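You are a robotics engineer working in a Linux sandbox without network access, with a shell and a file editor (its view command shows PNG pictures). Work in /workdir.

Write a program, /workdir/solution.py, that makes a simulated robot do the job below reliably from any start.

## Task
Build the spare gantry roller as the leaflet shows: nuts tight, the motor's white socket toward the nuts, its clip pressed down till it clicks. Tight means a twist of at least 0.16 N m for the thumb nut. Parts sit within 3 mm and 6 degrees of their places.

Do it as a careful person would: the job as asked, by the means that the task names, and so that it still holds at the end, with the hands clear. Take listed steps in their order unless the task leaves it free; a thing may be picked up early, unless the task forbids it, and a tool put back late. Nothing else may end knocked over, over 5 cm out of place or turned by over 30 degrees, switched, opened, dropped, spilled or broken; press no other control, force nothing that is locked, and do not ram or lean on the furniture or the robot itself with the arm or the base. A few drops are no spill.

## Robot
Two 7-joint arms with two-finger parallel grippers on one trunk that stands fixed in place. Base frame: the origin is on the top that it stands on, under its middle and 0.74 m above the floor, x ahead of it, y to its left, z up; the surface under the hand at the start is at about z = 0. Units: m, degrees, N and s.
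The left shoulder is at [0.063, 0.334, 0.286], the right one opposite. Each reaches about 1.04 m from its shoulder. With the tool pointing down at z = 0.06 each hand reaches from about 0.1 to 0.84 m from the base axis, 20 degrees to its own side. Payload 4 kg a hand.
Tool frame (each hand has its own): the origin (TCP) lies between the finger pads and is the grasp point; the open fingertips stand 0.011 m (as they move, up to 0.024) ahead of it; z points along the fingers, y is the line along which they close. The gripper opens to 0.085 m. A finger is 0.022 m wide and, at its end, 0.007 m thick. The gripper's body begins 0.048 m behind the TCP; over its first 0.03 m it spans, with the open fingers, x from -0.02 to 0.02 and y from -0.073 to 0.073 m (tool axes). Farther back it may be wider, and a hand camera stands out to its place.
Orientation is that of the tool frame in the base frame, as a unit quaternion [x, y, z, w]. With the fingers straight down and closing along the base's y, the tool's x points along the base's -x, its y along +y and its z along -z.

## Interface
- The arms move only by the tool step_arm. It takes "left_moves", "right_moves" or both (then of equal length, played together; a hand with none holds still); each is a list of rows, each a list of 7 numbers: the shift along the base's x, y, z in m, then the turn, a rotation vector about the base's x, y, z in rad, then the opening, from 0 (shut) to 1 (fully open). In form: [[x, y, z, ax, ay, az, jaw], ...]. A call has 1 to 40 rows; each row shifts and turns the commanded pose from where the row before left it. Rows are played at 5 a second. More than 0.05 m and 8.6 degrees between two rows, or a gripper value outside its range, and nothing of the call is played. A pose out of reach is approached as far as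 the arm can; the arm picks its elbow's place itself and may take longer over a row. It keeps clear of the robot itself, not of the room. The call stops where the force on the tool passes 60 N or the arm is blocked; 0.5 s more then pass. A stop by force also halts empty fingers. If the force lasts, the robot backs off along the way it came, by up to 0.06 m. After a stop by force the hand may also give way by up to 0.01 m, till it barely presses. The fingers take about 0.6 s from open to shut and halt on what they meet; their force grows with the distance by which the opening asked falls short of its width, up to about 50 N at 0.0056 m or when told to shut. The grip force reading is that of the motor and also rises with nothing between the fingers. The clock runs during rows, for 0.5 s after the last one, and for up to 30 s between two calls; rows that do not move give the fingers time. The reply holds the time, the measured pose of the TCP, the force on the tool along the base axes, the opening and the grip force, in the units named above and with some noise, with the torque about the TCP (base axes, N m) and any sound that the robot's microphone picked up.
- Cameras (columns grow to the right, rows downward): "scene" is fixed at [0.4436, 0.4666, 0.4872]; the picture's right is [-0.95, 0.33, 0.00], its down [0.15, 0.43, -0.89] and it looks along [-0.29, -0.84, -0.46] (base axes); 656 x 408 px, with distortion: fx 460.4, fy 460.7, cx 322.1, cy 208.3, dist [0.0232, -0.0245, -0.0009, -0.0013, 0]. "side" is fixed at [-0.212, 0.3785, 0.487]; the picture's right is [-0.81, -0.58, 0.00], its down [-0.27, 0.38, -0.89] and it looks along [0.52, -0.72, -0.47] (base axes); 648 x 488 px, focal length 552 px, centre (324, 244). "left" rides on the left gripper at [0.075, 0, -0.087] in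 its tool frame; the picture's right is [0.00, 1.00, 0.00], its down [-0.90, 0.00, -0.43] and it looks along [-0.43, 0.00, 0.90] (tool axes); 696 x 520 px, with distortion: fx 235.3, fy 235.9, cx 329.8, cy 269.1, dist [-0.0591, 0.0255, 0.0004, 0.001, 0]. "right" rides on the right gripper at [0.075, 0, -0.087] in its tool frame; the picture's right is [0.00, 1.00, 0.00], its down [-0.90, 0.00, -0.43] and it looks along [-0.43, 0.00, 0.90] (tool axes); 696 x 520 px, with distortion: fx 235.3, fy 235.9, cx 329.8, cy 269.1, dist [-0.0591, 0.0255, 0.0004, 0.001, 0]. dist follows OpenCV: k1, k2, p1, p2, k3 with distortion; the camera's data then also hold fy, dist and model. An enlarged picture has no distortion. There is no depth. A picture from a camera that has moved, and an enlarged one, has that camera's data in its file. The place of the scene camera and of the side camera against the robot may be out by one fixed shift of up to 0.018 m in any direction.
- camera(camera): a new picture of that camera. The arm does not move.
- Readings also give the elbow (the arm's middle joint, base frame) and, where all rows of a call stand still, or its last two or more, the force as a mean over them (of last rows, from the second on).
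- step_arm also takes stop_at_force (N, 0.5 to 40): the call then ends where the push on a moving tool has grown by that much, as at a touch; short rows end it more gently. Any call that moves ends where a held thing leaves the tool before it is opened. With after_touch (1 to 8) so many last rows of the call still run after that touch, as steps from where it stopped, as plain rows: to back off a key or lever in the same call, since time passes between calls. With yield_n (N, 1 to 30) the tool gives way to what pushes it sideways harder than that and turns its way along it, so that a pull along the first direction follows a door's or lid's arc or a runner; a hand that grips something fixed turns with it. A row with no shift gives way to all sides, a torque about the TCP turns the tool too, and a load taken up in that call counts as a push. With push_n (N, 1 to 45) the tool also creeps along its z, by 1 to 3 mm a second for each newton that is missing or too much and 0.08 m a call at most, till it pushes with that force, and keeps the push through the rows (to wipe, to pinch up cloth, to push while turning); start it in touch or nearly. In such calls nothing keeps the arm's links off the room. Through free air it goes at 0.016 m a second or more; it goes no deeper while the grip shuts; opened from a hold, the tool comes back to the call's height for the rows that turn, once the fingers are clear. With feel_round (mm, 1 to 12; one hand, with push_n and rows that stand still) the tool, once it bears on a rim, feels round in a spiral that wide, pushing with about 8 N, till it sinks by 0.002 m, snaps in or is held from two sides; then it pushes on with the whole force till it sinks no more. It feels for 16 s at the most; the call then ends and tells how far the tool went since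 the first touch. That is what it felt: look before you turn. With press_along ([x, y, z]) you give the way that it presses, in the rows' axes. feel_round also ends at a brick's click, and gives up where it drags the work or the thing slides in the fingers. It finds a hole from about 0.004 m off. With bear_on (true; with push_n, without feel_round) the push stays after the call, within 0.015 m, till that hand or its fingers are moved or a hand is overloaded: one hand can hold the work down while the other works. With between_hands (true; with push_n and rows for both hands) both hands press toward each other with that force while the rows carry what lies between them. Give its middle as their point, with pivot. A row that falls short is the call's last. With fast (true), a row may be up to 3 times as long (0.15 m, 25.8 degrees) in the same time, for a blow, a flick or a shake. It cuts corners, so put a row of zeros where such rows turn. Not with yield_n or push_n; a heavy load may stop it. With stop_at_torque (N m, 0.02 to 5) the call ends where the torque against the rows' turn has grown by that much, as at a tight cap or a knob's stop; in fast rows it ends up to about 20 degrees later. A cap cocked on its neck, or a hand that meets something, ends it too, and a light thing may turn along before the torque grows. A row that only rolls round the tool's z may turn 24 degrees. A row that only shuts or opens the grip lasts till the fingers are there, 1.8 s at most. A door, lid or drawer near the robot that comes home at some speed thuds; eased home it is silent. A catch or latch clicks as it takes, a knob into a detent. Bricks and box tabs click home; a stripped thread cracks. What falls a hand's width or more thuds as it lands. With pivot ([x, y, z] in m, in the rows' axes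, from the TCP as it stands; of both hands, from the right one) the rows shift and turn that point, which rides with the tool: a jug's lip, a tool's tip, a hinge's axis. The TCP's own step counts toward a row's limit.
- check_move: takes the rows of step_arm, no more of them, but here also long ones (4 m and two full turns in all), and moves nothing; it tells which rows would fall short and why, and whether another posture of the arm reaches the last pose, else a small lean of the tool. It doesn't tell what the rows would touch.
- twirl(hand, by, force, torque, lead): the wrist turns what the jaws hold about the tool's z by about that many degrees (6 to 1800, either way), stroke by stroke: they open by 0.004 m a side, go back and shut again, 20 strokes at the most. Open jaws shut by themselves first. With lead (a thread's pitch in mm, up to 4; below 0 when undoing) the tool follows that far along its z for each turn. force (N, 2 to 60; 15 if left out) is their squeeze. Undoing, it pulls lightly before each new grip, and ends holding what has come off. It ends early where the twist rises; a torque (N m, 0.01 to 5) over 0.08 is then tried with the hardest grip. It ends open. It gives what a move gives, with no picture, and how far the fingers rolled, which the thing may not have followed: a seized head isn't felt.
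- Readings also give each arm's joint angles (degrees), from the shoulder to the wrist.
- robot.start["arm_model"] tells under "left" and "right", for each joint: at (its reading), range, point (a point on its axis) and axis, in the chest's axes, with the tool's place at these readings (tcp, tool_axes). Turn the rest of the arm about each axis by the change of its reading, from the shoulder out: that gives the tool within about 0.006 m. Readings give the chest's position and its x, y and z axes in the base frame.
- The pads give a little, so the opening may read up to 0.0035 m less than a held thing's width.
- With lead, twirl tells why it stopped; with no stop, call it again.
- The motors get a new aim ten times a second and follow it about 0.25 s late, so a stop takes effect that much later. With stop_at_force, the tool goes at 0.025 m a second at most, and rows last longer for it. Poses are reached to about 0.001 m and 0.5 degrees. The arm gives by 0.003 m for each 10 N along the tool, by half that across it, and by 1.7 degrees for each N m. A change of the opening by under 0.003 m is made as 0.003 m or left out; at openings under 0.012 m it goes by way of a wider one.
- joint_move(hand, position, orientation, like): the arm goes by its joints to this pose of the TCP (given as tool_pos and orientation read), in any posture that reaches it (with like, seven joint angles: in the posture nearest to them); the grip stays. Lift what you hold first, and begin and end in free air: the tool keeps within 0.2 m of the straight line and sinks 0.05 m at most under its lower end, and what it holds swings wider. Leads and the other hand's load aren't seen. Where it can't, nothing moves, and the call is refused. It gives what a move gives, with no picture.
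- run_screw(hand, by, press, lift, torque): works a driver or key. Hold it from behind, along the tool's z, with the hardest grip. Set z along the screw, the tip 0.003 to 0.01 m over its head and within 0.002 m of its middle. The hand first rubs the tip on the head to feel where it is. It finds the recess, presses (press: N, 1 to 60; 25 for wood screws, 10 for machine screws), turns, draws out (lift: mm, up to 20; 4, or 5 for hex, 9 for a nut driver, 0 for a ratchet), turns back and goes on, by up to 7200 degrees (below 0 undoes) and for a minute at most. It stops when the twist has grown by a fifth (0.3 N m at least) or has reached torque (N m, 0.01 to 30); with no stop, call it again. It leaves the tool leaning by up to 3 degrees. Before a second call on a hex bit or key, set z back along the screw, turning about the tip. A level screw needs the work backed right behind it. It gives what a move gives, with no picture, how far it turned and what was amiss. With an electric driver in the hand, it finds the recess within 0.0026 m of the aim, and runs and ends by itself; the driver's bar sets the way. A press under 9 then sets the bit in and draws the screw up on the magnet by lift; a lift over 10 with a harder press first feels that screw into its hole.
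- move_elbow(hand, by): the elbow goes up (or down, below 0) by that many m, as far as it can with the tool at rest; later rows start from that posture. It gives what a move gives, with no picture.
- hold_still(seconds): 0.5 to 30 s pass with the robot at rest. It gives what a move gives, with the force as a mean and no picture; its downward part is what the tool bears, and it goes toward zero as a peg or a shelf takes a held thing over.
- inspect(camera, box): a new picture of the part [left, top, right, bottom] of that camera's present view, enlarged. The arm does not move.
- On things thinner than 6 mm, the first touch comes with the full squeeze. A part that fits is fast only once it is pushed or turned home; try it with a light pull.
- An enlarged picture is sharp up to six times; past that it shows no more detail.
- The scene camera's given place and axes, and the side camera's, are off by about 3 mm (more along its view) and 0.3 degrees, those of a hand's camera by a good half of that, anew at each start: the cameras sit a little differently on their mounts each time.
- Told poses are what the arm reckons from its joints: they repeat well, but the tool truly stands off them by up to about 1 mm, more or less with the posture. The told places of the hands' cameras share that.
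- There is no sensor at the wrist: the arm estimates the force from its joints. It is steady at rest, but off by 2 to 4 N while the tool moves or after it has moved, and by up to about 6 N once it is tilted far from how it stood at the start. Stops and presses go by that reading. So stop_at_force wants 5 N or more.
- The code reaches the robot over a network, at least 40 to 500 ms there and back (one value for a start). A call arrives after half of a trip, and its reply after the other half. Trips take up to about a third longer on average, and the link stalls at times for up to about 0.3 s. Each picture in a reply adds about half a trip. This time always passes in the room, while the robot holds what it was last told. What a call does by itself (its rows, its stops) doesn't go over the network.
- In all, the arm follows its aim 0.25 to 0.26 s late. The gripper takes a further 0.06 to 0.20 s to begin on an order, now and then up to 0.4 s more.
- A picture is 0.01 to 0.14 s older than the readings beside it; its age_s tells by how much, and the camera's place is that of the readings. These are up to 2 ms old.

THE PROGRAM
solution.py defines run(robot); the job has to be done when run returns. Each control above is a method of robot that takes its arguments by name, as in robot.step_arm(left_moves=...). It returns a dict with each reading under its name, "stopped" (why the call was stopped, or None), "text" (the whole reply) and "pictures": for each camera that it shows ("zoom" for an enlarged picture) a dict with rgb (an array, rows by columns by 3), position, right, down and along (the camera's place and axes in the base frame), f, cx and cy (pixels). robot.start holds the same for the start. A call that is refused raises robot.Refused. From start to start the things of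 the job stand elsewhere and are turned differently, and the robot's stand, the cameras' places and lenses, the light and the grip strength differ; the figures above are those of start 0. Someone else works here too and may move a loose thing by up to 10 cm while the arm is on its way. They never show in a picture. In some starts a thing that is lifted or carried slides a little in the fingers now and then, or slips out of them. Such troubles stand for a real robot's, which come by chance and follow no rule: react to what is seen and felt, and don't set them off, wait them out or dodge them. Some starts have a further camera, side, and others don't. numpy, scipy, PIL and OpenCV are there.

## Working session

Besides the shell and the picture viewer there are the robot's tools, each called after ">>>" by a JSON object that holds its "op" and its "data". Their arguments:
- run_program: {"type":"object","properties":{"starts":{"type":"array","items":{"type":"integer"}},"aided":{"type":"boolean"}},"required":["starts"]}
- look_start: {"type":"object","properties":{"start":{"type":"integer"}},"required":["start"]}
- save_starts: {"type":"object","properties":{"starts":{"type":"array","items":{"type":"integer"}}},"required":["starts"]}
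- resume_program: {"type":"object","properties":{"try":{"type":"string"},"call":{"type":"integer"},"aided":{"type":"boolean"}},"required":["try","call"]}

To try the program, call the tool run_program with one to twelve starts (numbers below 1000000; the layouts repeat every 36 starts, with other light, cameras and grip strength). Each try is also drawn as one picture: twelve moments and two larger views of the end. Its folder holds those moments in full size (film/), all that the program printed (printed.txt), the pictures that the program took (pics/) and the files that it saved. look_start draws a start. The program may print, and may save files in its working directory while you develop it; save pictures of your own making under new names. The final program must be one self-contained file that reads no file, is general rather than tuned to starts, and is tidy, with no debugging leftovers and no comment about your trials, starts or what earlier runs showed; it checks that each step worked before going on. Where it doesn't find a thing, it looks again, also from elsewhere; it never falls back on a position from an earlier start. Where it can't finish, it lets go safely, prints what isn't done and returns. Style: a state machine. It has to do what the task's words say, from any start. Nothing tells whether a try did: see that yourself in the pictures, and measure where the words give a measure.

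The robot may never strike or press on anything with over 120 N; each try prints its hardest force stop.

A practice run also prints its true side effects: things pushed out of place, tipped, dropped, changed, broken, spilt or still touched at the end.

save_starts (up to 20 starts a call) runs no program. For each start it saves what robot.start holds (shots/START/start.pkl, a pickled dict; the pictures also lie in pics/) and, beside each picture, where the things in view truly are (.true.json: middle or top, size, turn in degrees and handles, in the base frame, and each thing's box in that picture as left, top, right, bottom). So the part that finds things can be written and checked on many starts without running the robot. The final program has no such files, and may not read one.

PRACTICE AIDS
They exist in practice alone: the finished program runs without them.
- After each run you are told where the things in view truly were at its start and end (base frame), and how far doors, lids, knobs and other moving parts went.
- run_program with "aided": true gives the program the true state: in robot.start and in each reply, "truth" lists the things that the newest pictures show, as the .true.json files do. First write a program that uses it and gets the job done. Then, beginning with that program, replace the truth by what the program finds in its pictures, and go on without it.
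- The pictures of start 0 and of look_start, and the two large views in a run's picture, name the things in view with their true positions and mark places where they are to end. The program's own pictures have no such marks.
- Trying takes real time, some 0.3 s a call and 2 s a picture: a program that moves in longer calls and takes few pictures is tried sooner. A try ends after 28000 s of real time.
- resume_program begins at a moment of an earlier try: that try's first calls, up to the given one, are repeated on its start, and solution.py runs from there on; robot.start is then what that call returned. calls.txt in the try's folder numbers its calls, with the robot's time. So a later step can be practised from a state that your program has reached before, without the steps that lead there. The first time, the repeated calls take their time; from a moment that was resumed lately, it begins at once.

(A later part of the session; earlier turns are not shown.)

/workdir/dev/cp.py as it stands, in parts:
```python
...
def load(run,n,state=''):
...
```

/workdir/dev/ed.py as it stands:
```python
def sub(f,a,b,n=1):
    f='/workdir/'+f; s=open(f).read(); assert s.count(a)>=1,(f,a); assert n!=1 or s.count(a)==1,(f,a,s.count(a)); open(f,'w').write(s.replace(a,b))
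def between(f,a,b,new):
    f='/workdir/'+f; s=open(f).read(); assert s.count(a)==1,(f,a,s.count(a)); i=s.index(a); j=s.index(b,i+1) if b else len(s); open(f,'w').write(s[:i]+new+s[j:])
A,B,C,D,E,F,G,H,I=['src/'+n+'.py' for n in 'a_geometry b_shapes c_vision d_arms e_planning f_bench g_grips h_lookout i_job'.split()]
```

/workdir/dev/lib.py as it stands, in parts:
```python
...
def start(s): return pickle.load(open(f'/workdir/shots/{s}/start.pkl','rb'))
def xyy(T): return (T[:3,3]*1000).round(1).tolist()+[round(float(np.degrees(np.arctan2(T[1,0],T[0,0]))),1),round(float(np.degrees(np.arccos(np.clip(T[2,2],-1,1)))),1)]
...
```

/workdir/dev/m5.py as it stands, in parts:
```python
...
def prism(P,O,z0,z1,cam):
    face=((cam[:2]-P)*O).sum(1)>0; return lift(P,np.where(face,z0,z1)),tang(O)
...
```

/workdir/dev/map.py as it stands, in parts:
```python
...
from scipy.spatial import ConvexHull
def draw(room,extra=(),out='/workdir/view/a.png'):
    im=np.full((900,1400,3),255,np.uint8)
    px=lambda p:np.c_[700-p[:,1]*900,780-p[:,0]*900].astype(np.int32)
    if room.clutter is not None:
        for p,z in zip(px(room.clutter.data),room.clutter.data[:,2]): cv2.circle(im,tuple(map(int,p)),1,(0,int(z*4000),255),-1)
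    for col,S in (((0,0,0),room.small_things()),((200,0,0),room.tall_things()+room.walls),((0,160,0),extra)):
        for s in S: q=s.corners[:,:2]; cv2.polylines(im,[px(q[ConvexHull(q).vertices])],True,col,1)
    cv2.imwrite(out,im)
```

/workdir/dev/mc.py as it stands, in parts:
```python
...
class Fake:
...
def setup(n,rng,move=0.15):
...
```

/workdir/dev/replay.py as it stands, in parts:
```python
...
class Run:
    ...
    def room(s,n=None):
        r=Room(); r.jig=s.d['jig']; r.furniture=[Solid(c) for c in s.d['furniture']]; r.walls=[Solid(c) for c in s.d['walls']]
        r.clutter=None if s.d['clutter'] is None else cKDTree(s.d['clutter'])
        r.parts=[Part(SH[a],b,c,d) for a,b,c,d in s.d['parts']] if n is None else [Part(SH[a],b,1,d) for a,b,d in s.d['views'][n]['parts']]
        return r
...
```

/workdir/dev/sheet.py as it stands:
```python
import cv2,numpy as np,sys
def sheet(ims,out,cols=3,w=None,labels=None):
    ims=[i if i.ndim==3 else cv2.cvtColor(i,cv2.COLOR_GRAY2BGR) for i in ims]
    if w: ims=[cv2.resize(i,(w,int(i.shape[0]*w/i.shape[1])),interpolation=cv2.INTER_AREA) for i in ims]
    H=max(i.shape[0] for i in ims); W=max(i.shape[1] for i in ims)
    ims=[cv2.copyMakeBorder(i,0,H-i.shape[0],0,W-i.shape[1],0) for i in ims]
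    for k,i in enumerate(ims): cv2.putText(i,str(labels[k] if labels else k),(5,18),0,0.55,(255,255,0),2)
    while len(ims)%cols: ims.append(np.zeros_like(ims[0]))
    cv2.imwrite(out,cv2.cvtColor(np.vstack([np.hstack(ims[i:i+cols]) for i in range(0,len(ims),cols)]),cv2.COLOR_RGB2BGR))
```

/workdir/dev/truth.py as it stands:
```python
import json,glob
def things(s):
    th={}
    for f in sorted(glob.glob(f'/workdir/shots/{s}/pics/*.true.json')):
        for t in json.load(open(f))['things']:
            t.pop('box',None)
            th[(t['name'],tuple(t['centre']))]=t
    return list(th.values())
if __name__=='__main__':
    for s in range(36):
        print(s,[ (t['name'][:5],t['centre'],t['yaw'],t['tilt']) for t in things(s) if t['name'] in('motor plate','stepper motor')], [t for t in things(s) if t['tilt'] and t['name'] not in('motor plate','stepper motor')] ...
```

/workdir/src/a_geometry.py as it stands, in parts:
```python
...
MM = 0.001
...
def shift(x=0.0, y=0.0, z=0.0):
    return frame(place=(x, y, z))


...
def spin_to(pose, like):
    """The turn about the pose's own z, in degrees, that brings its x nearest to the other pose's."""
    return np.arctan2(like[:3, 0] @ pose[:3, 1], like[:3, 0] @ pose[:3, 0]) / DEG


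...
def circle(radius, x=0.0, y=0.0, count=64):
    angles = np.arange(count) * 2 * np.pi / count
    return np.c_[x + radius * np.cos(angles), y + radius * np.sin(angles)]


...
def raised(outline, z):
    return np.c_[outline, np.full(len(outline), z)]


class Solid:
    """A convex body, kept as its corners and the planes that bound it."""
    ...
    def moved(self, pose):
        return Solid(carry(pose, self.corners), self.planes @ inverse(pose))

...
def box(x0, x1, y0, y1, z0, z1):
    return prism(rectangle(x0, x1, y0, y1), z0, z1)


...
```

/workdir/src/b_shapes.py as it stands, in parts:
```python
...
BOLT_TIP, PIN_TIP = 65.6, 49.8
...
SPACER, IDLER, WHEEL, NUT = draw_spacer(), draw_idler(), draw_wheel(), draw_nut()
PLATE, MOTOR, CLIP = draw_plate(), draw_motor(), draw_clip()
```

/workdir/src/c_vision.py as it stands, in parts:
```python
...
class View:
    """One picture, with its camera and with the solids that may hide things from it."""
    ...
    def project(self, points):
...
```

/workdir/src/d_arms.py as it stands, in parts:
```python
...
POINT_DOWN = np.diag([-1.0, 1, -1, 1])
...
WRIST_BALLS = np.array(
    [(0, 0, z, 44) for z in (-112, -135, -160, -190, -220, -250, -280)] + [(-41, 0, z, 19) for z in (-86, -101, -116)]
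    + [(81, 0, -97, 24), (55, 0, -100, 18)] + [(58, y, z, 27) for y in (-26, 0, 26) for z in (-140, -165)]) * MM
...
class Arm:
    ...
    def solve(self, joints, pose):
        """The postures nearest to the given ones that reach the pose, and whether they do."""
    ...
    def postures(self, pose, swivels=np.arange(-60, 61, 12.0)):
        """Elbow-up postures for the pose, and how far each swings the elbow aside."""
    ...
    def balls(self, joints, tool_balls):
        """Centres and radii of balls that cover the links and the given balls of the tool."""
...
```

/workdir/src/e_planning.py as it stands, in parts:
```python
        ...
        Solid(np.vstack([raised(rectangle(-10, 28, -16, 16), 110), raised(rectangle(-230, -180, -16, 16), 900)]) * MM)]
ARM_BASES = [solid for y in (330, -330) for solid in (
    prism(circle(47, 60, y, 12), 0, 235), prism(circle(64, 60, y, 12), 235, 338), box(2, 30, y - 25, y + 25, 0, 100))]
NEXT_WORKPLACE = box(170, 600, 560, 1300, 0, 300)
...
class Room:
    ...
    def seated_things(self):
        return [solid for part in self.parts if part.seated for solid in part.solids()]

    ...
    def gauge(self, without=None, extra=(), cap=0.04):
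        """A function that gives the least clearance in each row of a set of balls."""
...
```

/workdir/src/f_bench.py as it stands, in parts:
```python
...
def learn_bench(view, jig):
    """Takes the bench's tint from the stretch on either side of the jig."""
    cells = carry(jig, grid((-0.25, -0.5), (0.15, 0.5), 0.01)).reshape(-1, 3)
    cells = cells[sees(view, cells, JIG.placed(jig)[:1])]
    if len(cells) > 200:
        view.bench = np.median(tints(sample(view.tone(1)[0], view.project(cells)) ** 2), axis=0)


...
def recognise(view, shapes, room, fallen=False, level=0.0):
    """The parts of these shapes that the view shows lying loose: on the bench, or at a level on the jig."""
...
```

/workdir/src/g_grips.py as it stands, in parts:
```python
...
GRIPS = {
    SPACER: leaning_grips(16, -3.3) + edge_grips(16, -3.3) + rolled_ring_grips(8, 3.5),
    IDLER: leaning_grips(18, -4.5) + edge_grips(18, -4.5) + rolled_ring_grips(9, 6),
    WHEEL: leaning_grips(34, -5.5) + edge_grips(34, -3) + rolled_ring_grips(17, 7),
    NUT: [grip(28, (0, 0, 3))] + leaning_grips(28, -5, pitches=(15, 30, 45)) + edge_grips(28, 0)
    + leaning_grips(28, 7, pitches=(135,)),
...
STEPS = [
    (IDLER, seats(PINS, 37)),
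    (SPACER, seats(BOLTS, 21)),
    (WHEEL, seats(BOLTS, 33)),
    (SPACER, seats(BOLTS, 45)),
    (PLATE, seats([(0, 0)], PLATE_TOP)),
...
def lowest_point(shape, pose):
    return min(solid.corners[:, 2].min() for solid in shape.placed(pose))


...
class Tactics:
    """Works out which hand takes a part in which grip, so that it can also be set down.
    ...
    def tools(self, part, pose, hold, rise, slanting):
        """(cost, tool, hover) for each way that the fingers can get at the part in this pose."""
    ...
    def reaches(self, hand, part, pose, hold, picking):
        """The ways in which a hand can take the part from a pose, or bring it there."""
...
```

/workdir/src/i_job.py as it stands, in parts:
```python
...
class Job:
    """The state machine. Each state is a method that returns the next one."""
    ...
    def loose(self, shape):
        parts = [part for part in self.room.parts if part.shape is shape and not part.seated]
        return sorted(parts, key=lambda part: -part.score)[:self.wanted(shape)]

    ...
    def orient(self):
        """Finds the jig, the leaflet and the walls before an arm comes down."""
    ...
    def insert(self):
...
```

```bash
cd /workdir; cat src/h_lookout.py; cat src/d_arms.py
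```

```text
# ---------------------------------------------------------------- looking with the hands' cameras

class Lookout:
    """Takes the cameras to where they are needed, and keeps the room's list of parts up to date."""

    def __init__(self, planner):
        self.room, self.planner, self.hands = planner.room, planner, planner.hands
        self.overviews, self.stations = [], []

    def picture(self, hand, points=None, window=None):
        idle = self.planner.other(hand)
        window = window if points is None else hand.window(points)
        return hand.picture(window, self.room.tall_things() + idle.arm.solids(idle.joints))

    def close_look(self, hand, shape, pose, margin):
        corners = np.vstack([solid.corners for solid in shape.placed(pose)])
        return self.picture(hand, (corners[:, None] + margin * STAR).reshape(-1, 3))

    def take_up(self, hand, gap=FULL_GAP):
        """Makes the hand the working one."""
        self.planner.working = hand
        if not hand.calibrated:
            self.calibrate(hand)
        if abs(hand.gap - gap) > 0.003:
            hand.set_gap(gap)

    def calibrate(self, hand):
        """Finds how the hand's camera really sits, from looks at the board with only the wrist turned."""
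        room, arm, sightings = self.room, hand.arm, []
        corners = carry(room.jig, raised(rectangle(-0.092, 0.096, -0.095, 0.095), 0.012))
        blockers = room.seated_things() + BASE.placed(room.jig)
        bearing = np.arctan2(*(room.jig[:3, 3] - arm.shoulder)[1::-1]) / DEG
        options = [(abs(lean) + 100 * abs(x), hand, room.jig @ shift(x) @ turn("z", bearing) @ turn("y", lean) @ shift(z=0.2)
                    @ turn("z", yaw) @ POINT_DOWN) for x in (0, -0.02) for lean in (0, 8, -8, -16) for yaw in range(0, 360, 30)]
        posture = self.planner.quickest(options)[1].joints
        for roll in np.sign(posture[6] or 1) * np.array([115, 0, -115, -60, 60]):
            joints = np.r_[posture[:6], roll]
            tool = arm.tool_pose(joints)
            if room.gauge()(*arm.balls(joints, WRIST_BALLS))[0] < 0.01:
                continue
            self.planner.travel(hand, Reach(tool, tool, joints, 0))
            hand.settle()
            view = self.picture(hand, corners)
            guess = search([view], JIG, [room.jig], 0.025, 1.5 * MM, room.seated_things())[0][1]
            found = fit([view], BOARD, guess, leeway(5, 5, 1.5, 2), (4, 2.5, 1.5, 1, 0.6), blockers)
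            if found.support > 0.5:
                sightings.append((view.pose, inverse(view.pose) @ found.pose))
            if len(sightings) == 3:
                break
        else:
            raise Trouble(f"the {hand.name} camera does not make out the jig")

        def misfit(values):
            mount, jig = nudged(np.eye(4), values[:6]), nudged(room.jig, values[6:])
            errors = [step_between(jig, told @ mount @ seen) / leeway(0.2, 0.4, 0.12, 0.1) for told, seen in sightings]
            return np.concatenate([*errors, values / np.r_[leeway(2, 3, 0.2, 0.2), leeway(30, 1, 0.4, 5)]])

        values = least_squares(misfit, np.zeros(12), x_scale=MM).x
        hand.camera, hand.calibrated = hand.camera @ nudged(np.eye(4), values[:6]), True
        room.jig = nudged(room.jig, values[6:] * (1, 1, 0, 0, 0, 1))

    def bench_cells(self, spacing):
        cells = carry(self.room.jig, grid(*WORK_AREA, spacing)).reshape(-1, 3)
        return cells[distance_to(self.room.tall_things() + self.room.walls, cells + (0, 0, 0.005), 0.02) > 0.005]

    def station(self, cells, weights, height):
        """The hand and the reach from which the camera shows most of the weighted cells."""
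        options, tall = [], self.room.tall_things()
        for place in carry(self.room.jig, grid((-0.2, -0.42), (0.21, 0.43), 0.1)).reshape(-1, 3):
            for yaw in range(0, 360, 45):
                pose = shift(*place[:2], height) @ turn("z", yaw) @ POINT_DOWN
                view = self.hands[0].viewpoint(pose)
                view.blockers = [solid.moved(pose) for solid in gripper(85)[0][4:7] + gripper(85)[0][-4:]]
                repeats = sum(norm(view.eye - eye) < 0.08 for eye in self.stations[-6:])
                options.append((weights[overlooks(view, cells, tall)].sum() / (1 + repeats), pose))
        most = max(gain for gain, _ in options)
        return self.planner.quickest([(40 * (1 - gain / most) + self.planner.change_cost(hand), hand, pose)
                              for gain, pose in options for hand in self.hands], tries=30)

    def look_around(self, cells, weights, shapes, height=0.35, fallen=False):
        """Looks for parts from one more place, and lowers the weights of the cells that it has seen."""
        hand, reach = self.station(cells, weights, height)
        self.take_up(hand)
        self.planner.travel(hand, reach)
        whole = self.picture(hand)
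        learn_bench(whole, self.room.jig)
        hand.first_view.bench = whole.bench
        self.overviews.append(whole)
        self.stations.append(whole.eye)
        half = whole.size / 6
        middles = np.stack(np.meshgrid(*np.linspace(half, whole.size - half, 13).T), -1).reshape(-1, 2)
        covers = (abs(whole.project(cells) - middles[:, None]) < 0.85 * half).all(2) & overlooks(whole, cells)
        least_gain = 0.3 * (covers @ weights).max()
        plate_on = any(part.seated and part.shape is PLATE for part in self.room.parts)
        for _ in range(4):
            best = (covers @ weights).argmax()
            if covers[best] @ weights <= least_gain:
                break
            view = self.picture(hand, window=np.r_[middles[best] - half, middles[best] + half])
            self.overviews.append(view)
            for level in [0, 0.014, PLATE_TOP * MM][:1 + fallen * (1 + plate_on)]:
                for part in recognise(view, shapes, self.room, fallen, level):
                    self.room.parts = merged(self.room.parts, part)
            weights[covers[best]] *= 0.1
            self.room.clutter = thinned(self.room.clutter, view)

    def locate(self, hand, part):
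        """A loose part's fit from close by; it may lie higher than was thought, or lean."""
        view = self.close_look(hand, part.shape, part.pose, 0.012)
        blockers = self.room.small_things(part)
        found = pin_down(view, part.shape, part.pose, 0.008, blockers)
        if found.support < 0.65 or lowest_point(part.shape, part.pose) > 0.004:
            other = loose_fit(view, part.shape, found.pose, blockers, (-5, 0, 5, 12), np.vstack([(0, 0), circle(18, count=5)]))
            if other.score > found.score + 0.05 and lowest_point(part.shape, other.pose) > -2 * MM:
                found = other
        if part.shape in ROUND:
            found.pose = despun(found.pose, part.pose)
        return found

    def in_fingers(self, hand, shape, in_hand):
        """The held part's fit in the tool's frame; it may have slid or turned between the pads."""
        view = self.close_look(hand, shape, hand.pose @ in_hand, 0.008)
        view.pose, view.blockers = hand.camera, hand.solids(np.eye(4))
        play = np.array([4 * MM, 0.2 * MM, 4 * MM, 0.6 * DEG, 8 * DEG, (6 if shape is NUT else 0.4) * DEG])
        spins = [turn("z", yaw) for yaw in (headings(NUT, np.eye(4), 9) if shape is NUT else [0])]
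        slides = [shift(x * MM, 0, z * MM) @ shift(z=0.015) @ turn("y", lean) @ shift(z=-0.015)
                  for x, z, lean in itertools.product((-3.5, 0, 3.5), (-2, 1, 6), (-8, 0, 8))]

        def merit(found):
            change = step_between(in_hand, found.pose)
            return found.score - norm(np.r_[change[:3] / MM, change[4] / DEG]) / 70

        rough = [fit([view], shape, slide @ in_hand @ spin, play, (2.5, 1.5, 1)) for slide, spin in zip(slides, itertools.cycle(spins))]
        starts = [in_hand] + [found.pose for found in sorted(rough, key=merit)[-3:]]
        found = max((fit([view], shape, start @ spin, play, (1.2, 0.8, 0.6, 0.4)) for start in starts for spin in spins), key=merit)
        if shape in ROUND:
            found.pose = despun(found.pose, in_hand)
        return found

    def jig_from(self, hand, held):
        """The jig's pose as the hand's camera has it from here, by the base or by the plate on it."""
        plate = next((part for part in self.room.parts if part.seated and part.shape is PLATE), None)
        shape, offset = (BASE, np.eye(4)) if plate is None else (PLATE, shift(z=PLATE_TOP * MM))
        others = [solid for part in self.room.parts if part.seated and part is not plate for solid in part.solids()]
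        view = self.close_look(hand, shape, self.room.jig @ offset, 0.004)
        found = fit([view], shape, self.room.jig @ offset, leeway(2, 1.5, 0.6, 0.6), (2.5, 1.5, 1, 0.6, 0.4), others + held)
        return found.pose @ inverse(offset) if found.support > 0.4 else self.room.jig

    def shows_seated(self, hand, part, seat):
        view, blockers = self.close_look(hand, part.shape, seat, 0.01), self.room.small_things(part)
        starts = [(seat, 0.003)] + [(shift(*offset * MM) @ seat, 0.001) for offset in circle(2, count=6)]
        fits = (pin_down(view, part.shape, start, reach, blockers) for start, reach in starts)
        bounds = leeway(4, 4, 3, 360 if part.shape in ROUND else 6)
        return any(found.score > 0.5 and (abs(step_between(seat, found.pose)) < bounds).all() for found in fits)

    def on_bolt(self, hand, nut, seat):
        """How far over its seat the nut shows on the bolt, or None."""
        view, blockers = self.close_look(hand, NUT, seat, 0.015), self.room.small_things(nut)
        found = best_of(pin_down(view, NUT, shift(z=rise * MM) @ seat, 0.002, blockers) for rise in range(0, 10, 2))
        return (found.pose - seat)[2, 3] if found.score > 0.5 and norm((found.pose - seat)[:2, 3]) < 0.004 else None

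    def on_seat(self, hand, part, seat):
        """Whether a picture shows the part sitting on the seat: from here, or else from other sides."""
        for _ in range(2):
            if self.shows_seated(hand, part, seat):
                return True
            poses = [shift(*seat[:2, 3], 0.17) @ turn("z", yaw) @ POINT_DOWN for yaw in range(0, 360, 30)]
            self.planner.travel(*self.planner.quickest([(0, hand, pose) for pose in poses if pose[:3, 0] @ hand.pose[:3, 0] < 0.3]))
            hand.settle()
        return self.shows_seated(hand, part, seat)


# ---------------------------------------------------------------- the robot

class Trouble(Exception):
    """A step did not work out."""


class Refusal(Trouble):
    """The robot would not make a move."""


FULL_GAP = 0.0853
POINT_DOWN = np.diag([-1.0, 1, -1, 1])
CAMERA = shift(0.075, 0, -0.087) @ turn("y", -25.46) @ turn("z", 90)    # in the tool's frame, as built
STAR = unit(np.array([way for way in itertools.product((-1.0, 0, 1), repeat=3) if any(way)]))
WRIST_BALLS = np.array(
    [(0, 0, z, 44) for z in (-112, -135, -160, -190, -220, -250, -280)] + [(-41, 0, z, 19) for z in (-86, -101, -116)]
    + [(81, 0, -97, 24), (55, 0, -100, 18)] + [(58, y, z, 27) for y in (-26, 0, 26) for z in (-140, -165)]) * MM


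def fingertip(gap):
    """How far the fingertips stand ahead of the TCP."""
    return 0.011 + 0.93 * (np.sqrt(0.057 ** 2 - (gap / 2 - 0.005) ** 2) - 0.0429)


@functools.lru_cache(maxsize=None)
def gripper(gap_mm):
    """The gripper at an opening, in the tool frame: as solids and as balls (x, y, z, radius)."""
    inner, tip, link = gap_mm / 2, fingertip(gap_mm * MM) / MM, 62 + 11 * gap_mm / 85
    sections = np.array([(11, inner, inner + 7, tip), (11, inner, inner + 7, tip - 5),
                         (11, inner, inner + 12, tip - 7), (11, inner, inner + 18, tip - 34),
                         (15, inner + 2, inner + 28, tip - 42), (19, 8, link, -65), (19, 0, link, -90)])
    solids, balls = [box(-20, 20, -40, 40, -92, -48)], [WRIST_BALLS]
    for side, (lower, upper) in itertools.product((1, -1), zip(sections, sections[1:])):
        ends = [raised(rectangle(-half, half, y0, y1), z) * (1, side, 1) * MM for half, y0, y1, z in (lower, upper)]
        solids.append(Solid(np.vstack(ends)))
        spacing, radius = (6, 0) if upper[3] > tip - 35 else (14, 2 * MM)
        for share in np.arange(0, 1, 1 / np.ceil((lower[3] - upper[3]) / spacing / 1.5)):
            corners = ends[0] + share * (ends[1] - ends[0])
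            for a, b in zip(corners, np.roll(corners, 1, 0)):
                points = np.linspace(a, b, int(np.ceil(norm(b - a) / MM / spacing)), endpoint=False)
                balls.append(raised(points, radius))
    return solids, np.vstack(balls)


def rod(start, end, radius):
    return Solid(np.vstack([start + radius * STAR, end + radius * STAR]))


def turns(axis, angles):
    skew = np.cross(np.eye(3), axis)
    angles = np.asarray(angles)[..., None, None]
    return np.eye(3) + np.sin(angles) * skew + (1 - np.cos(angles)) * (skew @ skew)


class Arm:
    """The kinematics of one arm. Joint angles are in degrees, one posture to a row."""

    def __init__(self, model, chest):
        points = np.array([*model["point"], model["tcp"]]) + chest
        axes, tool = unit(np.array(model["axis"], float)), np.array(model["tool_axes"]).T
        for j, angle in enumerate(model["at"]):
            back = turns(axes[j], -angle * DEG)
            points[j + 1:] = (points[j + 1:] - points[j]) @ back.T + points[j]
            axes[j + 1:] = axes[j + 1:] @ back.T
            tool = back @ tool
        self.points, self.axes, self.tool = points, axes.round(), tool.round()
        self.limits = np.array(model["range"])
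        self.shoulder = np.array([*points[0, :2], points[1, 2]])
        self.upper, self.fore, self.wrist = np.diff(points[1::2, 2])

    def chain(self, joints):
        """The joints' places with the TCP last, the joints' axes, and the tool's axes."""
        joints = np.atleast_2d(joints) * DEG
        spin, places, axes = np.eye(3), [np.tile(self.points[0], (len(joints), 1))], []
        for j in range(7):
            spin = spin @ turns(self.axes[j], joints[:, j])
            axes.append(spin @ self.axes[j])
            places.append(places[-1] + spin @ (self.points[j + 1] - self.points[j]))
        return np.stack(places, 1), np.stack(axes, 1), spin @ self.tool

    def tool_pose(self, joints):
        places, _, tools = self.chain(joints)
        return frame(tools[0], places[0, 7])

    def solve(self, joints, pose):
        """The postures nearest to the given ones that reach the pose, and whether they do."""
        for _ in range(5):
            places, axes, tools = self.chain(joints)
            spin = Rotation.from_matrix(pose[:3, :3] @ tools.transpose(0, 2, 1)).as_rotvec()
            error = np.c_[pose[:3, 3] - places[:, 7], spin]
            rates = np.concatenate([np.cross(axes, places[:, 7:] - places[:, :7]), axes], 2)
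            normal = rates.transpose(0, 2, 1) @ rates + 1e-5 * np.eye(6)
            joints = joints + (rates @ np.linalg.solve(normal, error[..., None]))[..., 0] / DEG
        return joints, norm(error) < 2e-3

    def postures(self, pose, swivels=np.arange(-60, 61, 12.0)):
        """Elbow-up postures for the pose, and how far each swings the elbow aside."""
        span = pose[:3, 3] - pose[:3, 2] * self.wrist - self.shoulder
        length, along = norm(span), unit(span)
        if not self.upper - self.fore + 0.01 < length < self.upper + self.fore - 0.012:
            return np.zeros((0, 7)), np.zeros(0)
        ahead = (self.upper ** 2 - self.fore ** 2 + length ** 2) / (2 * length)
        side = unit(np.cross((0, 0, 1), along))
        aside = np.outer(np.cos(swivels * DEG), np.cross(along, side)) + np.outer(np.sin(swivels * DEG), side)
        elbows = np.tile(ahead * along + np.sqrt(self.upper ** 2 - ahead ** 2) * aside, (2, 1))
        lean = np.repeat((1, -1), len(swivels))
        y_axis, z_axis = np.eye(3)[1:]
        first = np.arctan2(lean * elbows[:, 1], lean * elbows[:, 0])
        second = lean * np.arccos(np.clip(elbows[:, 2] / self.upper, -1, 1))
        spin = turns(z_axis, first) @ turns(y_axis, second)
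        fore = np.einsum("nji,nj->ni", spin, span - elbows)
        third, fourth = np.arctan2(fore[:, 1], fore[:, 0]), np.arccos(np.clip(fore[:, 2] / self.fore, -1, 1))
        rest = (spin @ turns(z_axis, third) @ turns(y_axis, fourth)).transpose(0, 2, 1) @ pose[:3, :3] @ self.tool.T
        joints = np.c_[first, second, third, fourth, np.arctan2(rest[:, 1, 2], rest[:, 0, 2]),
                       np.arccos(np.clip(rest[:, 2, 2], -1, 1)), np.arctan2(rest[:, 2, 1], -rest[:, 2, 0])]
        joints, reached = self.solve(joints / DEG * self.axes.sum(1), pose)
        keep = reached & (self.slack(joints) > 1.5) & (abs(joints[:, 2]) < 120)
        return joints[keep], abs(np.tile(swivels, 2))[keep]

    def rolled(self, joints, pose, rolls):
        """The postures that the arm picks by itself while the tool rolls from the pose through these angles."""
        postures = [joints[None]]
        for roll in rolls:
            postures.append(self.solve(postures[-1], pose @ turn("z", roll))[0])
        return np.vstack(postures)[1:]

    def slack(self, joints, margins=0):
        return (np.minimum(joints - self.limits[:, 0], self.limits[:, 1] - joints) - margins).min(-1)

    def balls(self, joints, tool_balls):
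        """Centres and radii of balls that cover the links and the given balls of the tool."""
        places, _, tools = self.chain(joints)
        links = [places[:, a] + share * (places[:, b] - places[:, a])
                 for a, b, shares in ((1, 3, (0.45, 0.6, 0.75, 0.88, 1)), (3, 5, (0.17, 0.34, 0.5, 0.67, 0.84, 1)))
                 for share in shares]
        held = tool_balls[:, :3] @ tools.transpose(0, 2, 1) + places[:, 7:]
        radii = np.r_[0.06, 0.06, 0.064, 0.07, 0.075, 0.07, 0.06, 0.055, 0.055, 0.06, 0.062, tool_balls[:, 3]]
        return np.concatenate([np.stack(links, 1), held], 1), radii

    def solids(self, joints):
        places, _, tools = self.chain(joints)
        shoulder, elbow, wrist, tcp = places[0, 1::2]
        ahead, camera = tools[0, :, 2], tools[0, :, 0]
        return [rod(shoulder, elbow, 0.066), rod(elbow, wrist, 0.06), rod(wrist, tcp - 0.1 * ahead, 0.05),
                rod(tcp - 0.15 * ahead + 0.03 * camera, tcp - 0.04 * ahead, 0.075)]


class Link:
    """The line to the robot, with its latest readings."""

    def __init__(self, robot):
        self.robot, self.readings = robot, dict(robot.start)
        self.clicked = False    # whether a catch has been heard to take

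    def call(self, control, **arguments):
        try:
            reply = getattr(self.robot, control)(**arguments)
        except self.robot.Refused as refusal:
            raise Refusal(f"{control} was refused: {refusal}") from refusal
        self.readings.update(reply)
        self.clicked |= bool(re.search("heard:.*(snap|click)", reply["text"]))
        return reply


class Hand:
    """One arm with its gripper and its camera."""

    def __init__(self, name, link):
        self.name, self.link = name, link
        start = link.robot.start
        self.arm = Arm(start["arm_model"][name], np.array(start["chest position"]))
        self.jaw = min(1.0, self.gap / FULL_GAP)
        self.first_view = View(start["pictures"][name], blockers=self.solids())
        self.offset = step_between(self.first_view.pose, self.pose @ CAMERA)    # of the camera's told places
        self.camera, self.calibrated = CAMERA, False
        self.order = self.pose    # the pose last commanded, from which further rows count

    def reading(self, name):
        return np.array(self.link.readings[f"{self.name}_{name}"], float)

    @property
    def pose(self):
        return frame(Rotation.from_quat(self.reading("orientation")).as_matrix(), self.reading("tool_pos"))

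    @property
    def joints(self):
        return self.reading("joint angles")

    @property
    def gap(self):
        return float(self.reading("finger_gap"))

    def solids(self, pose=None, gap=None):
        parts = gripper(round((self.gap if gap is None else gap) / MM))[0]
        return [solid.moved(self.pose if pose is None else pose) for solid in parts]

    def rows(self, start, goal, pace):
        step = step_between(start, goal)
        count = int(np.ceil(max(norm(step[:3]) / pace, norm(step[3:]) / (8.1 * DEG), 1)))
        return [[*map(float, step / count), self.jaw]] * count

    def play(self, rows, **options):
        """Plays rows; returns the first reply that tells of a stop, or else the last."""
        for first in range(0, len(rows), 40):
            batch = rows[first:first + 40]
            reply = self.link.call("step_arm", **{self.name + "_moves": batch}, **options)
            path = list(itertools.accumulate(np.repeat(np.array(batch)[:, :6] / 10, 10, 0), nudged, initial=self.order))
            if reply["stopped"]:
                nearest = min(path, key=lambda pose: norm(step_between(pose, self.pose) * (1, 1, 1, 0.1, 0.1, 0.1)))
                self.order = nearest if "row's line" in reply["stopped"] else self.pose
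                break
            self.order = self.pose if "push_n" in options else path[-1]
        return reply

    def still(self, count):
        return [[0.0] * 6 + [self.jaw]] * count

    def jaws(self, gap):
        """The row that brings the fingers to a gap, which later rows then keep."""
        self.jaw = float(np.clip(gap / FULL_GAP, 0, 1))
        return self.still(1)

    def roll(self, degrees, pace=16):
        """Rows that roll the tool about its z."""
        count = max(int(np.ceil(abs(degrees) / pace)), 1)
        return [[0.0] * 3 + [*map(float, self.order[:3, 2] * degrees * DEG / count), self.jaw]] * count

    def through(self, legs):
        poses = [self.order] + [pose for pose, _ in legs]
        return [row for start, (goal, pace) in zip(poses, legs) for row in self.rows(start, goal, pace)]

    def check(self, reply):
        if reply["stopped"]:
            raise Trouble(f"the {self.name} arm was stopped: {reply['stopped']}")

    def move(self, *legs):
        """Moves straight through (pose, metres per row) legs."""
        self.check(self.play(self.through(legs)))

    def feel(self, *legs, force=6):
        """Moves likewise, but slowly and only up to a touch; tells whether there was one."""
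        reply = self.play(self.through(legs) + self.still(1), stop_at_force=force)
        if "as much as was asked" in (reply["stopped"] or ""):
            return True
        self.check(reply)
        if norm(step_between(self.order, self.pose)[:3]) > 5 * MM:
            raise Trouble(f"the {self.name} arm fell short")
        return False

    def set_gap(self, gap):
        self.play(self.jaws(gap) + self.still(1))

    def swing(self, pose, joints):
        reply = self.link.call("joint_move", hand=self.name, position=pose[:3, 3].tolist(), like=joints.tolist(),
                               orientation=Rotation.from_matrix(pose[:3, :3]).as_quat().tolist())
        self.order = self.pose if reply["stopped"] else pose
        self.check(reply)

    def settle(self):
        self.link.call("hold_still", seconds=0.5)

    def viewpoint(self, pose):
        """The camera as it would stand at a pose of the tool, for planning a picture."""
        view = copy.copy(self.first_view)
        view.pose = pose @ self.camera
        return view

    def window(self, points):
        """The box, shaped like the picture and at least a sixth of it, that holds the points."""
        view = self.viewpoint(self.pose)
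        pixels = view.project(points)
        half = view.size * np.clip((np.ptp(pixels, axis=0) / view.size).max(), 1 / 6, 1) / 2
        middle = np.clip((pixels.min(0) + pixels.max(0)) / 2, half, view.size - half)
        return np.r_[middle - half, middle + half]

    def picture(self, window=None, blockers=()):
        if window is None:
            picture = self.link.call("camera", camera=self.name)["pictures"][self.name]
        else:
            corners = [int(round(value)) for value in window]
            picture = self.link.call("inspect", camera=self.name, box=corners)["pictures"]["zoom"]
        view = View(picture, self.first_view.bench, [*self.solids(), *blockers])
        view.pose = nudged(view.pose, self.offset) @ inverse(CAMERA) @ self.camera
        return view
```

```bash
cd /workdir/dev; cat > w19.py <<'E'
from mc import *
def seat_reach(n, shape, seatpose, verbose=True):
    j=setup(n,np.random.default_rng(n),move=0)
    while not (j.todo[0][0] is shape and np.allclose(j.todo[0][1],seatpose)):
        q=j.loose(j.todo[0][0])[0]; q.pose=j.seat; q.seated=True; j.todo.pop(0)
    p=j.loose(shape)[0]
    T=Tactics(j.planner,{h:0 for h in j.hands})
    g=GRIPS[shape][0]
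    top = max([BOLT_TIP * MM] + [solid.corners[:, 2].max() for solid in j.room.seated_things()])
    rise= top+0.02-lowest_point(shape,j.seat)
    tl=T.tools(p,j.seat,g,rise,False)
    print(n,xyy(j.room.jig)[:2],len(tl),[len(T.reaches(h,p,j.seat,g,False)) for h in j.hands])
    if not verbose: return
    cl=j.room.gauge(p)
    for h in j.hands:
        for cost,tool,hover in tl[::3]:
            low,sw=h.arm.postures(tool)
            if not len(low): print(h.name,'none',round(spin_to(POINT_DOWN,tool))); continue
            high,reached=h.arm.solve(low,hover)
            slack=np.minimum(h.arm.slack(low),h.arm.slack(high))
            c,r=h.arm.balls(low,WRIST_BALLS[3:7])
            fr=np.array([[cl(c[i:i+1,k:k+1],r[k:k+1])[0] for k in range(c.shape[1])] for i in range(len(c))])
            b=fr.min(1).argmax()
            print(h.name,round(spin_to(POINT_DOWN,tool)),len(low),'slack',slack[b].round(1),'free',(fr[b].min()*1e3).round(1),'ball',fr[b].argmin(),(c[b,fr[b].argmin()]*1e3).round(),low[b].round())
    return j
if __name__=='__main__':
    seat_reach(19,NUT,STEPS[5][1][2])
    for n in range(36): seat_reach(n,NUT,STEPS[5][1][2],False)
E
python w19.py
```

```text
19 [230.0, -280.0] 8 [0, 0]
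left -135 13 slack 44.6 free 0.9 ball 10 [ 179. -280.  403.] [ 92.  55.  29.  63. -25.  68. -19.]
left -180 13 slack 44.7 free 0.9 ball 10 [ 179. -280.  403.] [ 92.  55.  29.  63. -25.  68. -64.]
left 135 13 slack 44.7 free 0.8 ball 10 [ 179. -280.  403.] [  92.   55.   29.   63.  -25.   68. -109.]
right none -135
right none -180
right none 135
0 [280.0, -330.0] 13 [13, 0]
1 [230.0, -30.0] 14 [14, 14]
2 [280.0, 170.0] 14 [14, 14]
3 [280.0, -30.0] 14 [14, 14]
4 [280.0, -30.0] 14 [14, 14]
5 [280.0, -30.0] 14 [14, 14]
6 [280.0, -30.0] 14 [14, 14]
7 [280.0, -30.0] 14 [14, 14]
8 [230.0, -30.0] 14 [14, 14]
9 [280.0, -30.0] 14 [14, 14]
10 [280.0, -130.0] 14 [14, 14]
11 [280.0, -30.0] 14 [14, 14]
12 [280.0, -30.0] 14 [14, 14]
13 [280.0, -30.0] 14 [14, 14]
14 [230.0, 20.0] 14 [14, 14]
15 [280.0, -30.0] 14 [14, 14]
16 [280.0, -330.0] 13 [13, 0]
17 [280.0, 170.0] 14 [14, 14]
18 [280.0, 170.0] 14 [14, 14]
19 [230.0, -280.0] 8 [0, 0]
20 [230.0, -30.0] 14 [14, 14]
21 [280.0, -30.0] 14 [14, 14]
22 [280.0, -30.0] 14 [14, 14]
23 [280.0, -30.0] 14 [14, 14]
24 [230.0, 120.0] 14 [14, 14]
25 [280.0, -230.0] 14 [14, 0]
26 [280.0, -30.0] 14 [14, 14]
27 [280.0, -80.0] 14 [14, 14]
28 [280.0, -230.0] 14 [14, 0]
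29 [280.0, -30.0] 14 [14, 14]
30 [280.0, 170.0] 14 [14, 14]
31 [280.0, -330.0] 13 [13, 0]
32 [280.0, -230.0] 14 [14, 0]
33 [230.0, 70.0] 14 [14, 14]
34 [280.0, -30.0] 14 [14, 14]
35 [280.0, -330.0] 13 [13, 0]
```

```bash
cd /workdir; cat src/a_geometry.py
```

```text
"""Builds the spare gantry roller on its jig.

The parts are found by fitting their known shapes to the hand cameras' pictures.
A small planner picks the hand, the grip and the arm's posture, and a state
machine takes every part through finding, picking, seating and checking.
Poses are 4 x 4 matrices in metres; the drawings of the parts are in millimetres.
"""
import contextlib
import copy
import functools
import itertools
import re
from dataclasses import dataclass, field

import cv2
import numpy as np
from scipy import ndimage
from scipy.optimize import least_squares
from scipy.spatial import ConvexHull, cKDTree
from scipy.spatial.transform import Rotation

MM = 0.001
DEG = np.pi / 180
HANDS = ("left", "right")


# ---------------------------------------------------------------- geometry

def norm(vectors):
    return np.linalg.norm(vectors, axis=-1)


def unit(vectors):
    return vectors / (norm(vectors)[..., None] + 1e-12)


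def frame(axes=np.eye(3), place=(0, 0, 0)):
    pose = np.eye(4)
    pose[:3, :3], pose[:3, 3] = axes, place
    return pose


def shift(x=0.0, y=0.0, z=0.0):
    return frame(place=(x, y, z))


def turn(axis, degrees):
    return frame(Rotation.from_euler(axis, degrees, degrees=True).as_matrix())


def inverse(pose):
    return frame(pose[:3, :3].T, -pose[:3, :3].T @ pose[:3, 3])


def carry(pose, points):
    return np.asarray(points) @ pose[:3, :3].T + pose[:3, 3]


def nudged(pose, step):
    """The pose shifted by step[:3] and turned about its own origin by step[3:]."""
    return frame(Rotation.from_rotvec(step[3:]).as_matrix() @ pose[:3, :3], pose[:3, 3] + step[:3])


def step_between(start, end):
    spin = Rotation.from_matrix(end[:3, :3] @ start[:3, :3].T).as_rotvec()
    return np.r_[end[:3, 3] - start[:3, 3], spin]


def spin_to(pose, like):
    """The turn about the pose's own z, in degrees, that brings its x nearest to the other pose's."""
    return np.arctan2(like[:3, 0] @ pose[:3, 1], like[:3, 0] @ pose[:3, 0]) / DEG


def despun(pose, like):
    return pose @ turn("z", spin_to(pose, like))


def circle(radius, x=0.0, y=0.0, count=64):
    angles = np.arange(count) * 2 * np.pi / count
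    return np.c_[x + radius * np.cos(angles), y + radius * np.sin(angles)]


def rectangle(x0, x1, y0, y1):
    return np.array([(x1, y0), (x1, y1), (x0, y1), (x0, y0)], float)


def octagon(half, cut):
    far = half - cut
    return np.array([(half, -far), (half, far), (far, half), (-far, half),
                     (-half, far), (-half, -far), (-far, -half), (far, -half)])


def rounded(corners, radii, count=8):
    """A convex, anticlockwise polygon with its corners rounded off."""
    corners = np.asarray(corners, float)
    outward = unit(np.roll(corners, -1, 0) - corners)[:, ::-1] * (1, -1)
    arcs = []
    for corner, radius, before, after in zip(corners, radii, np.roll(outward, 1, 0), outward):
        middle = corner - radius * (before + after) / (1 + before @ after)
        angles = np.arctan2(before[1], before[0]) + np.linspace(0, np.arccos(before @ after), count)
        arcs.append(middle + radius * np.c_[np.cos(angles), np.sin(angles)])
    return np.vstack(arcs)


def raised(outline, z):
    return np.c_[outline, np.full(len(outline), z)]


class Solid:
    """A convex body, kept as its corners and the planes that bound it."""

    def __init__(self, corners, planes=None):
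        self.corners = np.asarray(corners, float)
        if planes is None:
            planes = np.unique(ConvexHull(self.corners).equations.round(6), axis=0)
        self.planes = planes
        self.middle = (self.corners.min(0) + self.corners.max(0)) / 2
        self.radius = norm(self.corners - self.middle).max()

    def moved(self, pose):
        return Solid(carry(pose, self.corners), self.planes @ inverse(pose))

    def distance(self, points):
        return (points @ self.planes[:, :3].T + self.planes[:, 3]).max(-1)

    def blocks(self, points, eye, inset):
        """Which of the sight lines from the eye to the points pass through the body."""
        near = points @ self.planes[:, :3].T + self.planes[:, 3] + inset
        far = self.planes[:, :3] @ eye + self.planes[:, 3] + inset
        crossing = near / np.where(near == far, 1e-12, near - far)
        enters = np.where(near > 0, np.where(far > 0, np.inf, crossing), 0).max(1)
        return enters < np.where(far > 0, crossing, 1).min(1)


def prism(outline, z0, z1):
    """The solid over a convex outline; all in millimetres."""
    return Solid(np.vstack([raised(outline, z0), raised(outline, z1)]) * MM)


def box(x0, x1, y0, y1, z0, z1):
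    return prism(rectangle(x0, x1, y0, y1), z0, z1)


def hidden(points, eye, solids, inset=-MM):
    result = np.zeros(len(points), bool)
    sights = unit(points - eye)
    for solid in solids:
        offset = solid.middle - eye
        close = offset @ offset - (sights @ offset) ** 2 < (solid.radius + abs(inset)) ** 2
        close = np.flatnonzero(close & ~result)
        if len(close):
            result[close] = solid.blocks(points[close], eye, inset)
    return result


def distance_to(solids, points, cap):
    """Distance from each point to the nearest solid, at most cap."""
    result = np.full(len(points), float(cap))
    for solid in solids:
        close = np.flatnonzero(((points - solid.middle) ** 2).sum(1) < (solid.radius + cap) ** 2)
        if len(close):
            result[close] = np.minimum(result[close], solid.distance(points[close]))
    return result
```

```bash
cd /workdir; cat dev/clips.py | head -40; python - <<'E'
import pickle
c=pickle.load(open('dev/clips.pkl','rb'))
for k,v in sorted(c.items()): print(k, round(v[0],2), v[1], v[2])
E
```

```text
from lib import *
from mc import Fake
out={}
for n in range(36):
    j=Job(Fake(n)); j.orient(); best=None
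    for name,pic in j.link.robot.start['pictures'].items():
        v=View(pic); learn_bench(v,j.room.jig)
        for p in recognise(v,[CLIP],j.room):
            if best is None or p.score>best[0]: best=(round(p.score,2),name,xyy(p.pose))
    print(n,best,'r=%.2f'%np.hypot(best[2][0]/1e3-.063,best[2][1]/1e3+.334) if best else '',flush=True); out[n]=best
pickle.dump(out,open('/workdir/dev/clips.pkl','wb'))
0 0.72 left [427.9, -395.0, 10.7, -66.3, 90.1]
1 0.69 right [181.5, -327.5, 9.7, -56.9, 89.8]
2 0.51 scene [144.4, -269.8, 11.0, -168.4, 89.9]
3 0.76 right [361.9, -512.2, 10.7, -131.4, 89.7]
4 0.82 right [210.0, -501.4, 10.1, -162.1, 89.9]
5 0.56 side [91.6, -266.3, 10.0, -57.3, 89.9]
6 0.45 scene [154.8, -527.7, 9.8, -38.5, 89.8]
7 0.75 left [443.4, -231.7, 10.6, -31.3, 89.9]
8 0.65 side [387.1, -330.2, 9.3, -74.0, 90.0]
9 0.54 right [463.4, -351.9, 11.0, 124.4, 89.7]
10 0.78 right [331.2, -439.8, 11.9, -33.5, 89.9]
11 0.83 right [350.2, -419.7, 12.3, -13.5, 90.0]
12 0.63 right [363.2, -526.8, 10.5, -51.0, 90.0]
13 0.67 right [469.6, -387.9, 10.2, -4.1, 90.0]
14 0.79 right [223.0, -246.8, 9.2, -49.9, 90.2]
15 0.69 side [120.8, -101.4, 10.7, -95.4, 89.9]
16 0.48 right [514.0, -532.7, 10.7, 12.7, 90.1]
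17 0.68 right [357.6, -67.5, 9.9, 5.7, 89.9]
18 0.64 right [239.6, -310.5, 11.6, 108.6, 89.8]
19 0.73 right [281.2, -624.7, 10.1, 91.0, 89.8]
20 0.75 right [403.7, -431.2, 11.0, 63.8, 90.0]
21 0.67 right [458.6, -275.3, 10.9, 30.1, 90.0]
22 0.58 right [432.9, -405.0, 10.0, 127.6, 90.3]
23 0.72 side [200.6, -340.2, 10.5, -82.5, 90.0]
24 0.69 right [364.0, -225.2, 11.5, -53.3, 89.9]
25 0.65 left [386.3, -503.6, 10.6, 132.4, 89.9]
26 0.46 scene [512.7, -409.0, 10.3, 69.0, 90.1]
27 0.66 side [76.3, -132.9, 10.4, 143.7, 90.0]
28 0.62 side [321.6, -638.4, 10.0, -83.8, 89.9]
29 0.52 side [75.2, -165.2, 10.1, 87.9, 89.9]
30 0.71 right [457.0, -84.4, 11.2, 96.9, 89.8]
31 0.65 right [466.0, -719.3, 11.6, -111.0, 89.7]
32 0.61 side [147.6, -422.6, 9.8, -90.0, 90.2]
33 0.72 right [301.0, -307.1, 11.3, 111.5, 89.8]
34 0.65 left [370.4, -218.5, 10.7, -109.2, 89.7]
35 0.68 right [412.5, -724.4, 10.7, -92.7, 90.1]
```

```bash
cd /workdir/dev; python - <<'E'
import sys; sys.path.insert(0,'/workdir/dev')
from ed import *
sub(E,'''ARM_BASES = [solid for y in (330, -330) for solid in (
    prism(circle(47, 60, y, 12), 0, 235), prism(circle(64, 60, y, 12), 235, 338), box(2, 30, y - 25, y + 25, 0, 100))]''',
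'''SHOULDER = Solid(np.vstack([raised(circle(radius, count=12), z) for radius, z in ((58, 235), (64, 241), (64, 332), (58, 338))]) * MM)
ARM_BASES = [solid.moved(shift(0.06, y)) for y in (0.33, -0.33)
             for solid in (prism(circle(47, count=12), 0, 235), SHOULDER, box(-58, -30, -25, 25, 0, 100))]''')
E
cat > clips.py <<'E'
from lib import *
from mc import Fake
import cv2
out={}; tiles=[]
for n in range(36):
    j=Job(Fake(n)); j.orient(); best=None
    for name,pic in j.link.robot.start['pictures'].items():
        v=View(pic); learn_bench(v,j.room.jig)
        for p in recognise(v,[CLIP],j.room):
            if best is None or p.score>best[0]: best=(round(p.score,2),name,p.pose,v,pic)
    s,name,pose,v,pic=best
    u=v.project(pose[None,:3,3])[0]; im=cv2.getRectSubPix(np.ascontiguousarray(pic['rgb']),(100,100),(float(u[0]),float(u[1])))
    im=cv2.resize(im,(200,200),interpolation=cv2.INTER_CUBIC); cv2.putText(im,'%d %s %.2f'%(n,name,s),(2,14),0,.5,(255,0,0),1); tiles.append(im)
    out[n]=best[:3]
pickle.dump(out,open('/workdir/dev/clips.pkl','wb'))
cv2.imwrite('/workdir/view/a.png',np.vstack([np.hstack(tiles[i:i+9]) for i in range(0,36,9)])[...,::-1])
E
time python clips.py; python w19.py | head -8
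```

```text
19 [230.0, -280.0] 8 [8, 0]
left -135 13 slack 32.6 free 18.6 ball 13 [ 179. -280.  344.] [-127.  -68.  113.   64.   60.   81.  -64.]
left -180 13 slack 41.3 free 18.6 ball 12 [ 179. -280.  314.] [  62.   60.  -42.   61.   38.   71. -100.]
left 135 13 slack 46.9 free 18.6 ball 12 [ 179. -280.  314.] [  85.   53.   15.   63.  -13.   65. -116.]
right none -135
right none -180
right none 135
0 [280.0, -330.0] 13 [13, 0]
real	1m45.424s
user	1m43.345s
sys	0m2.068s
```

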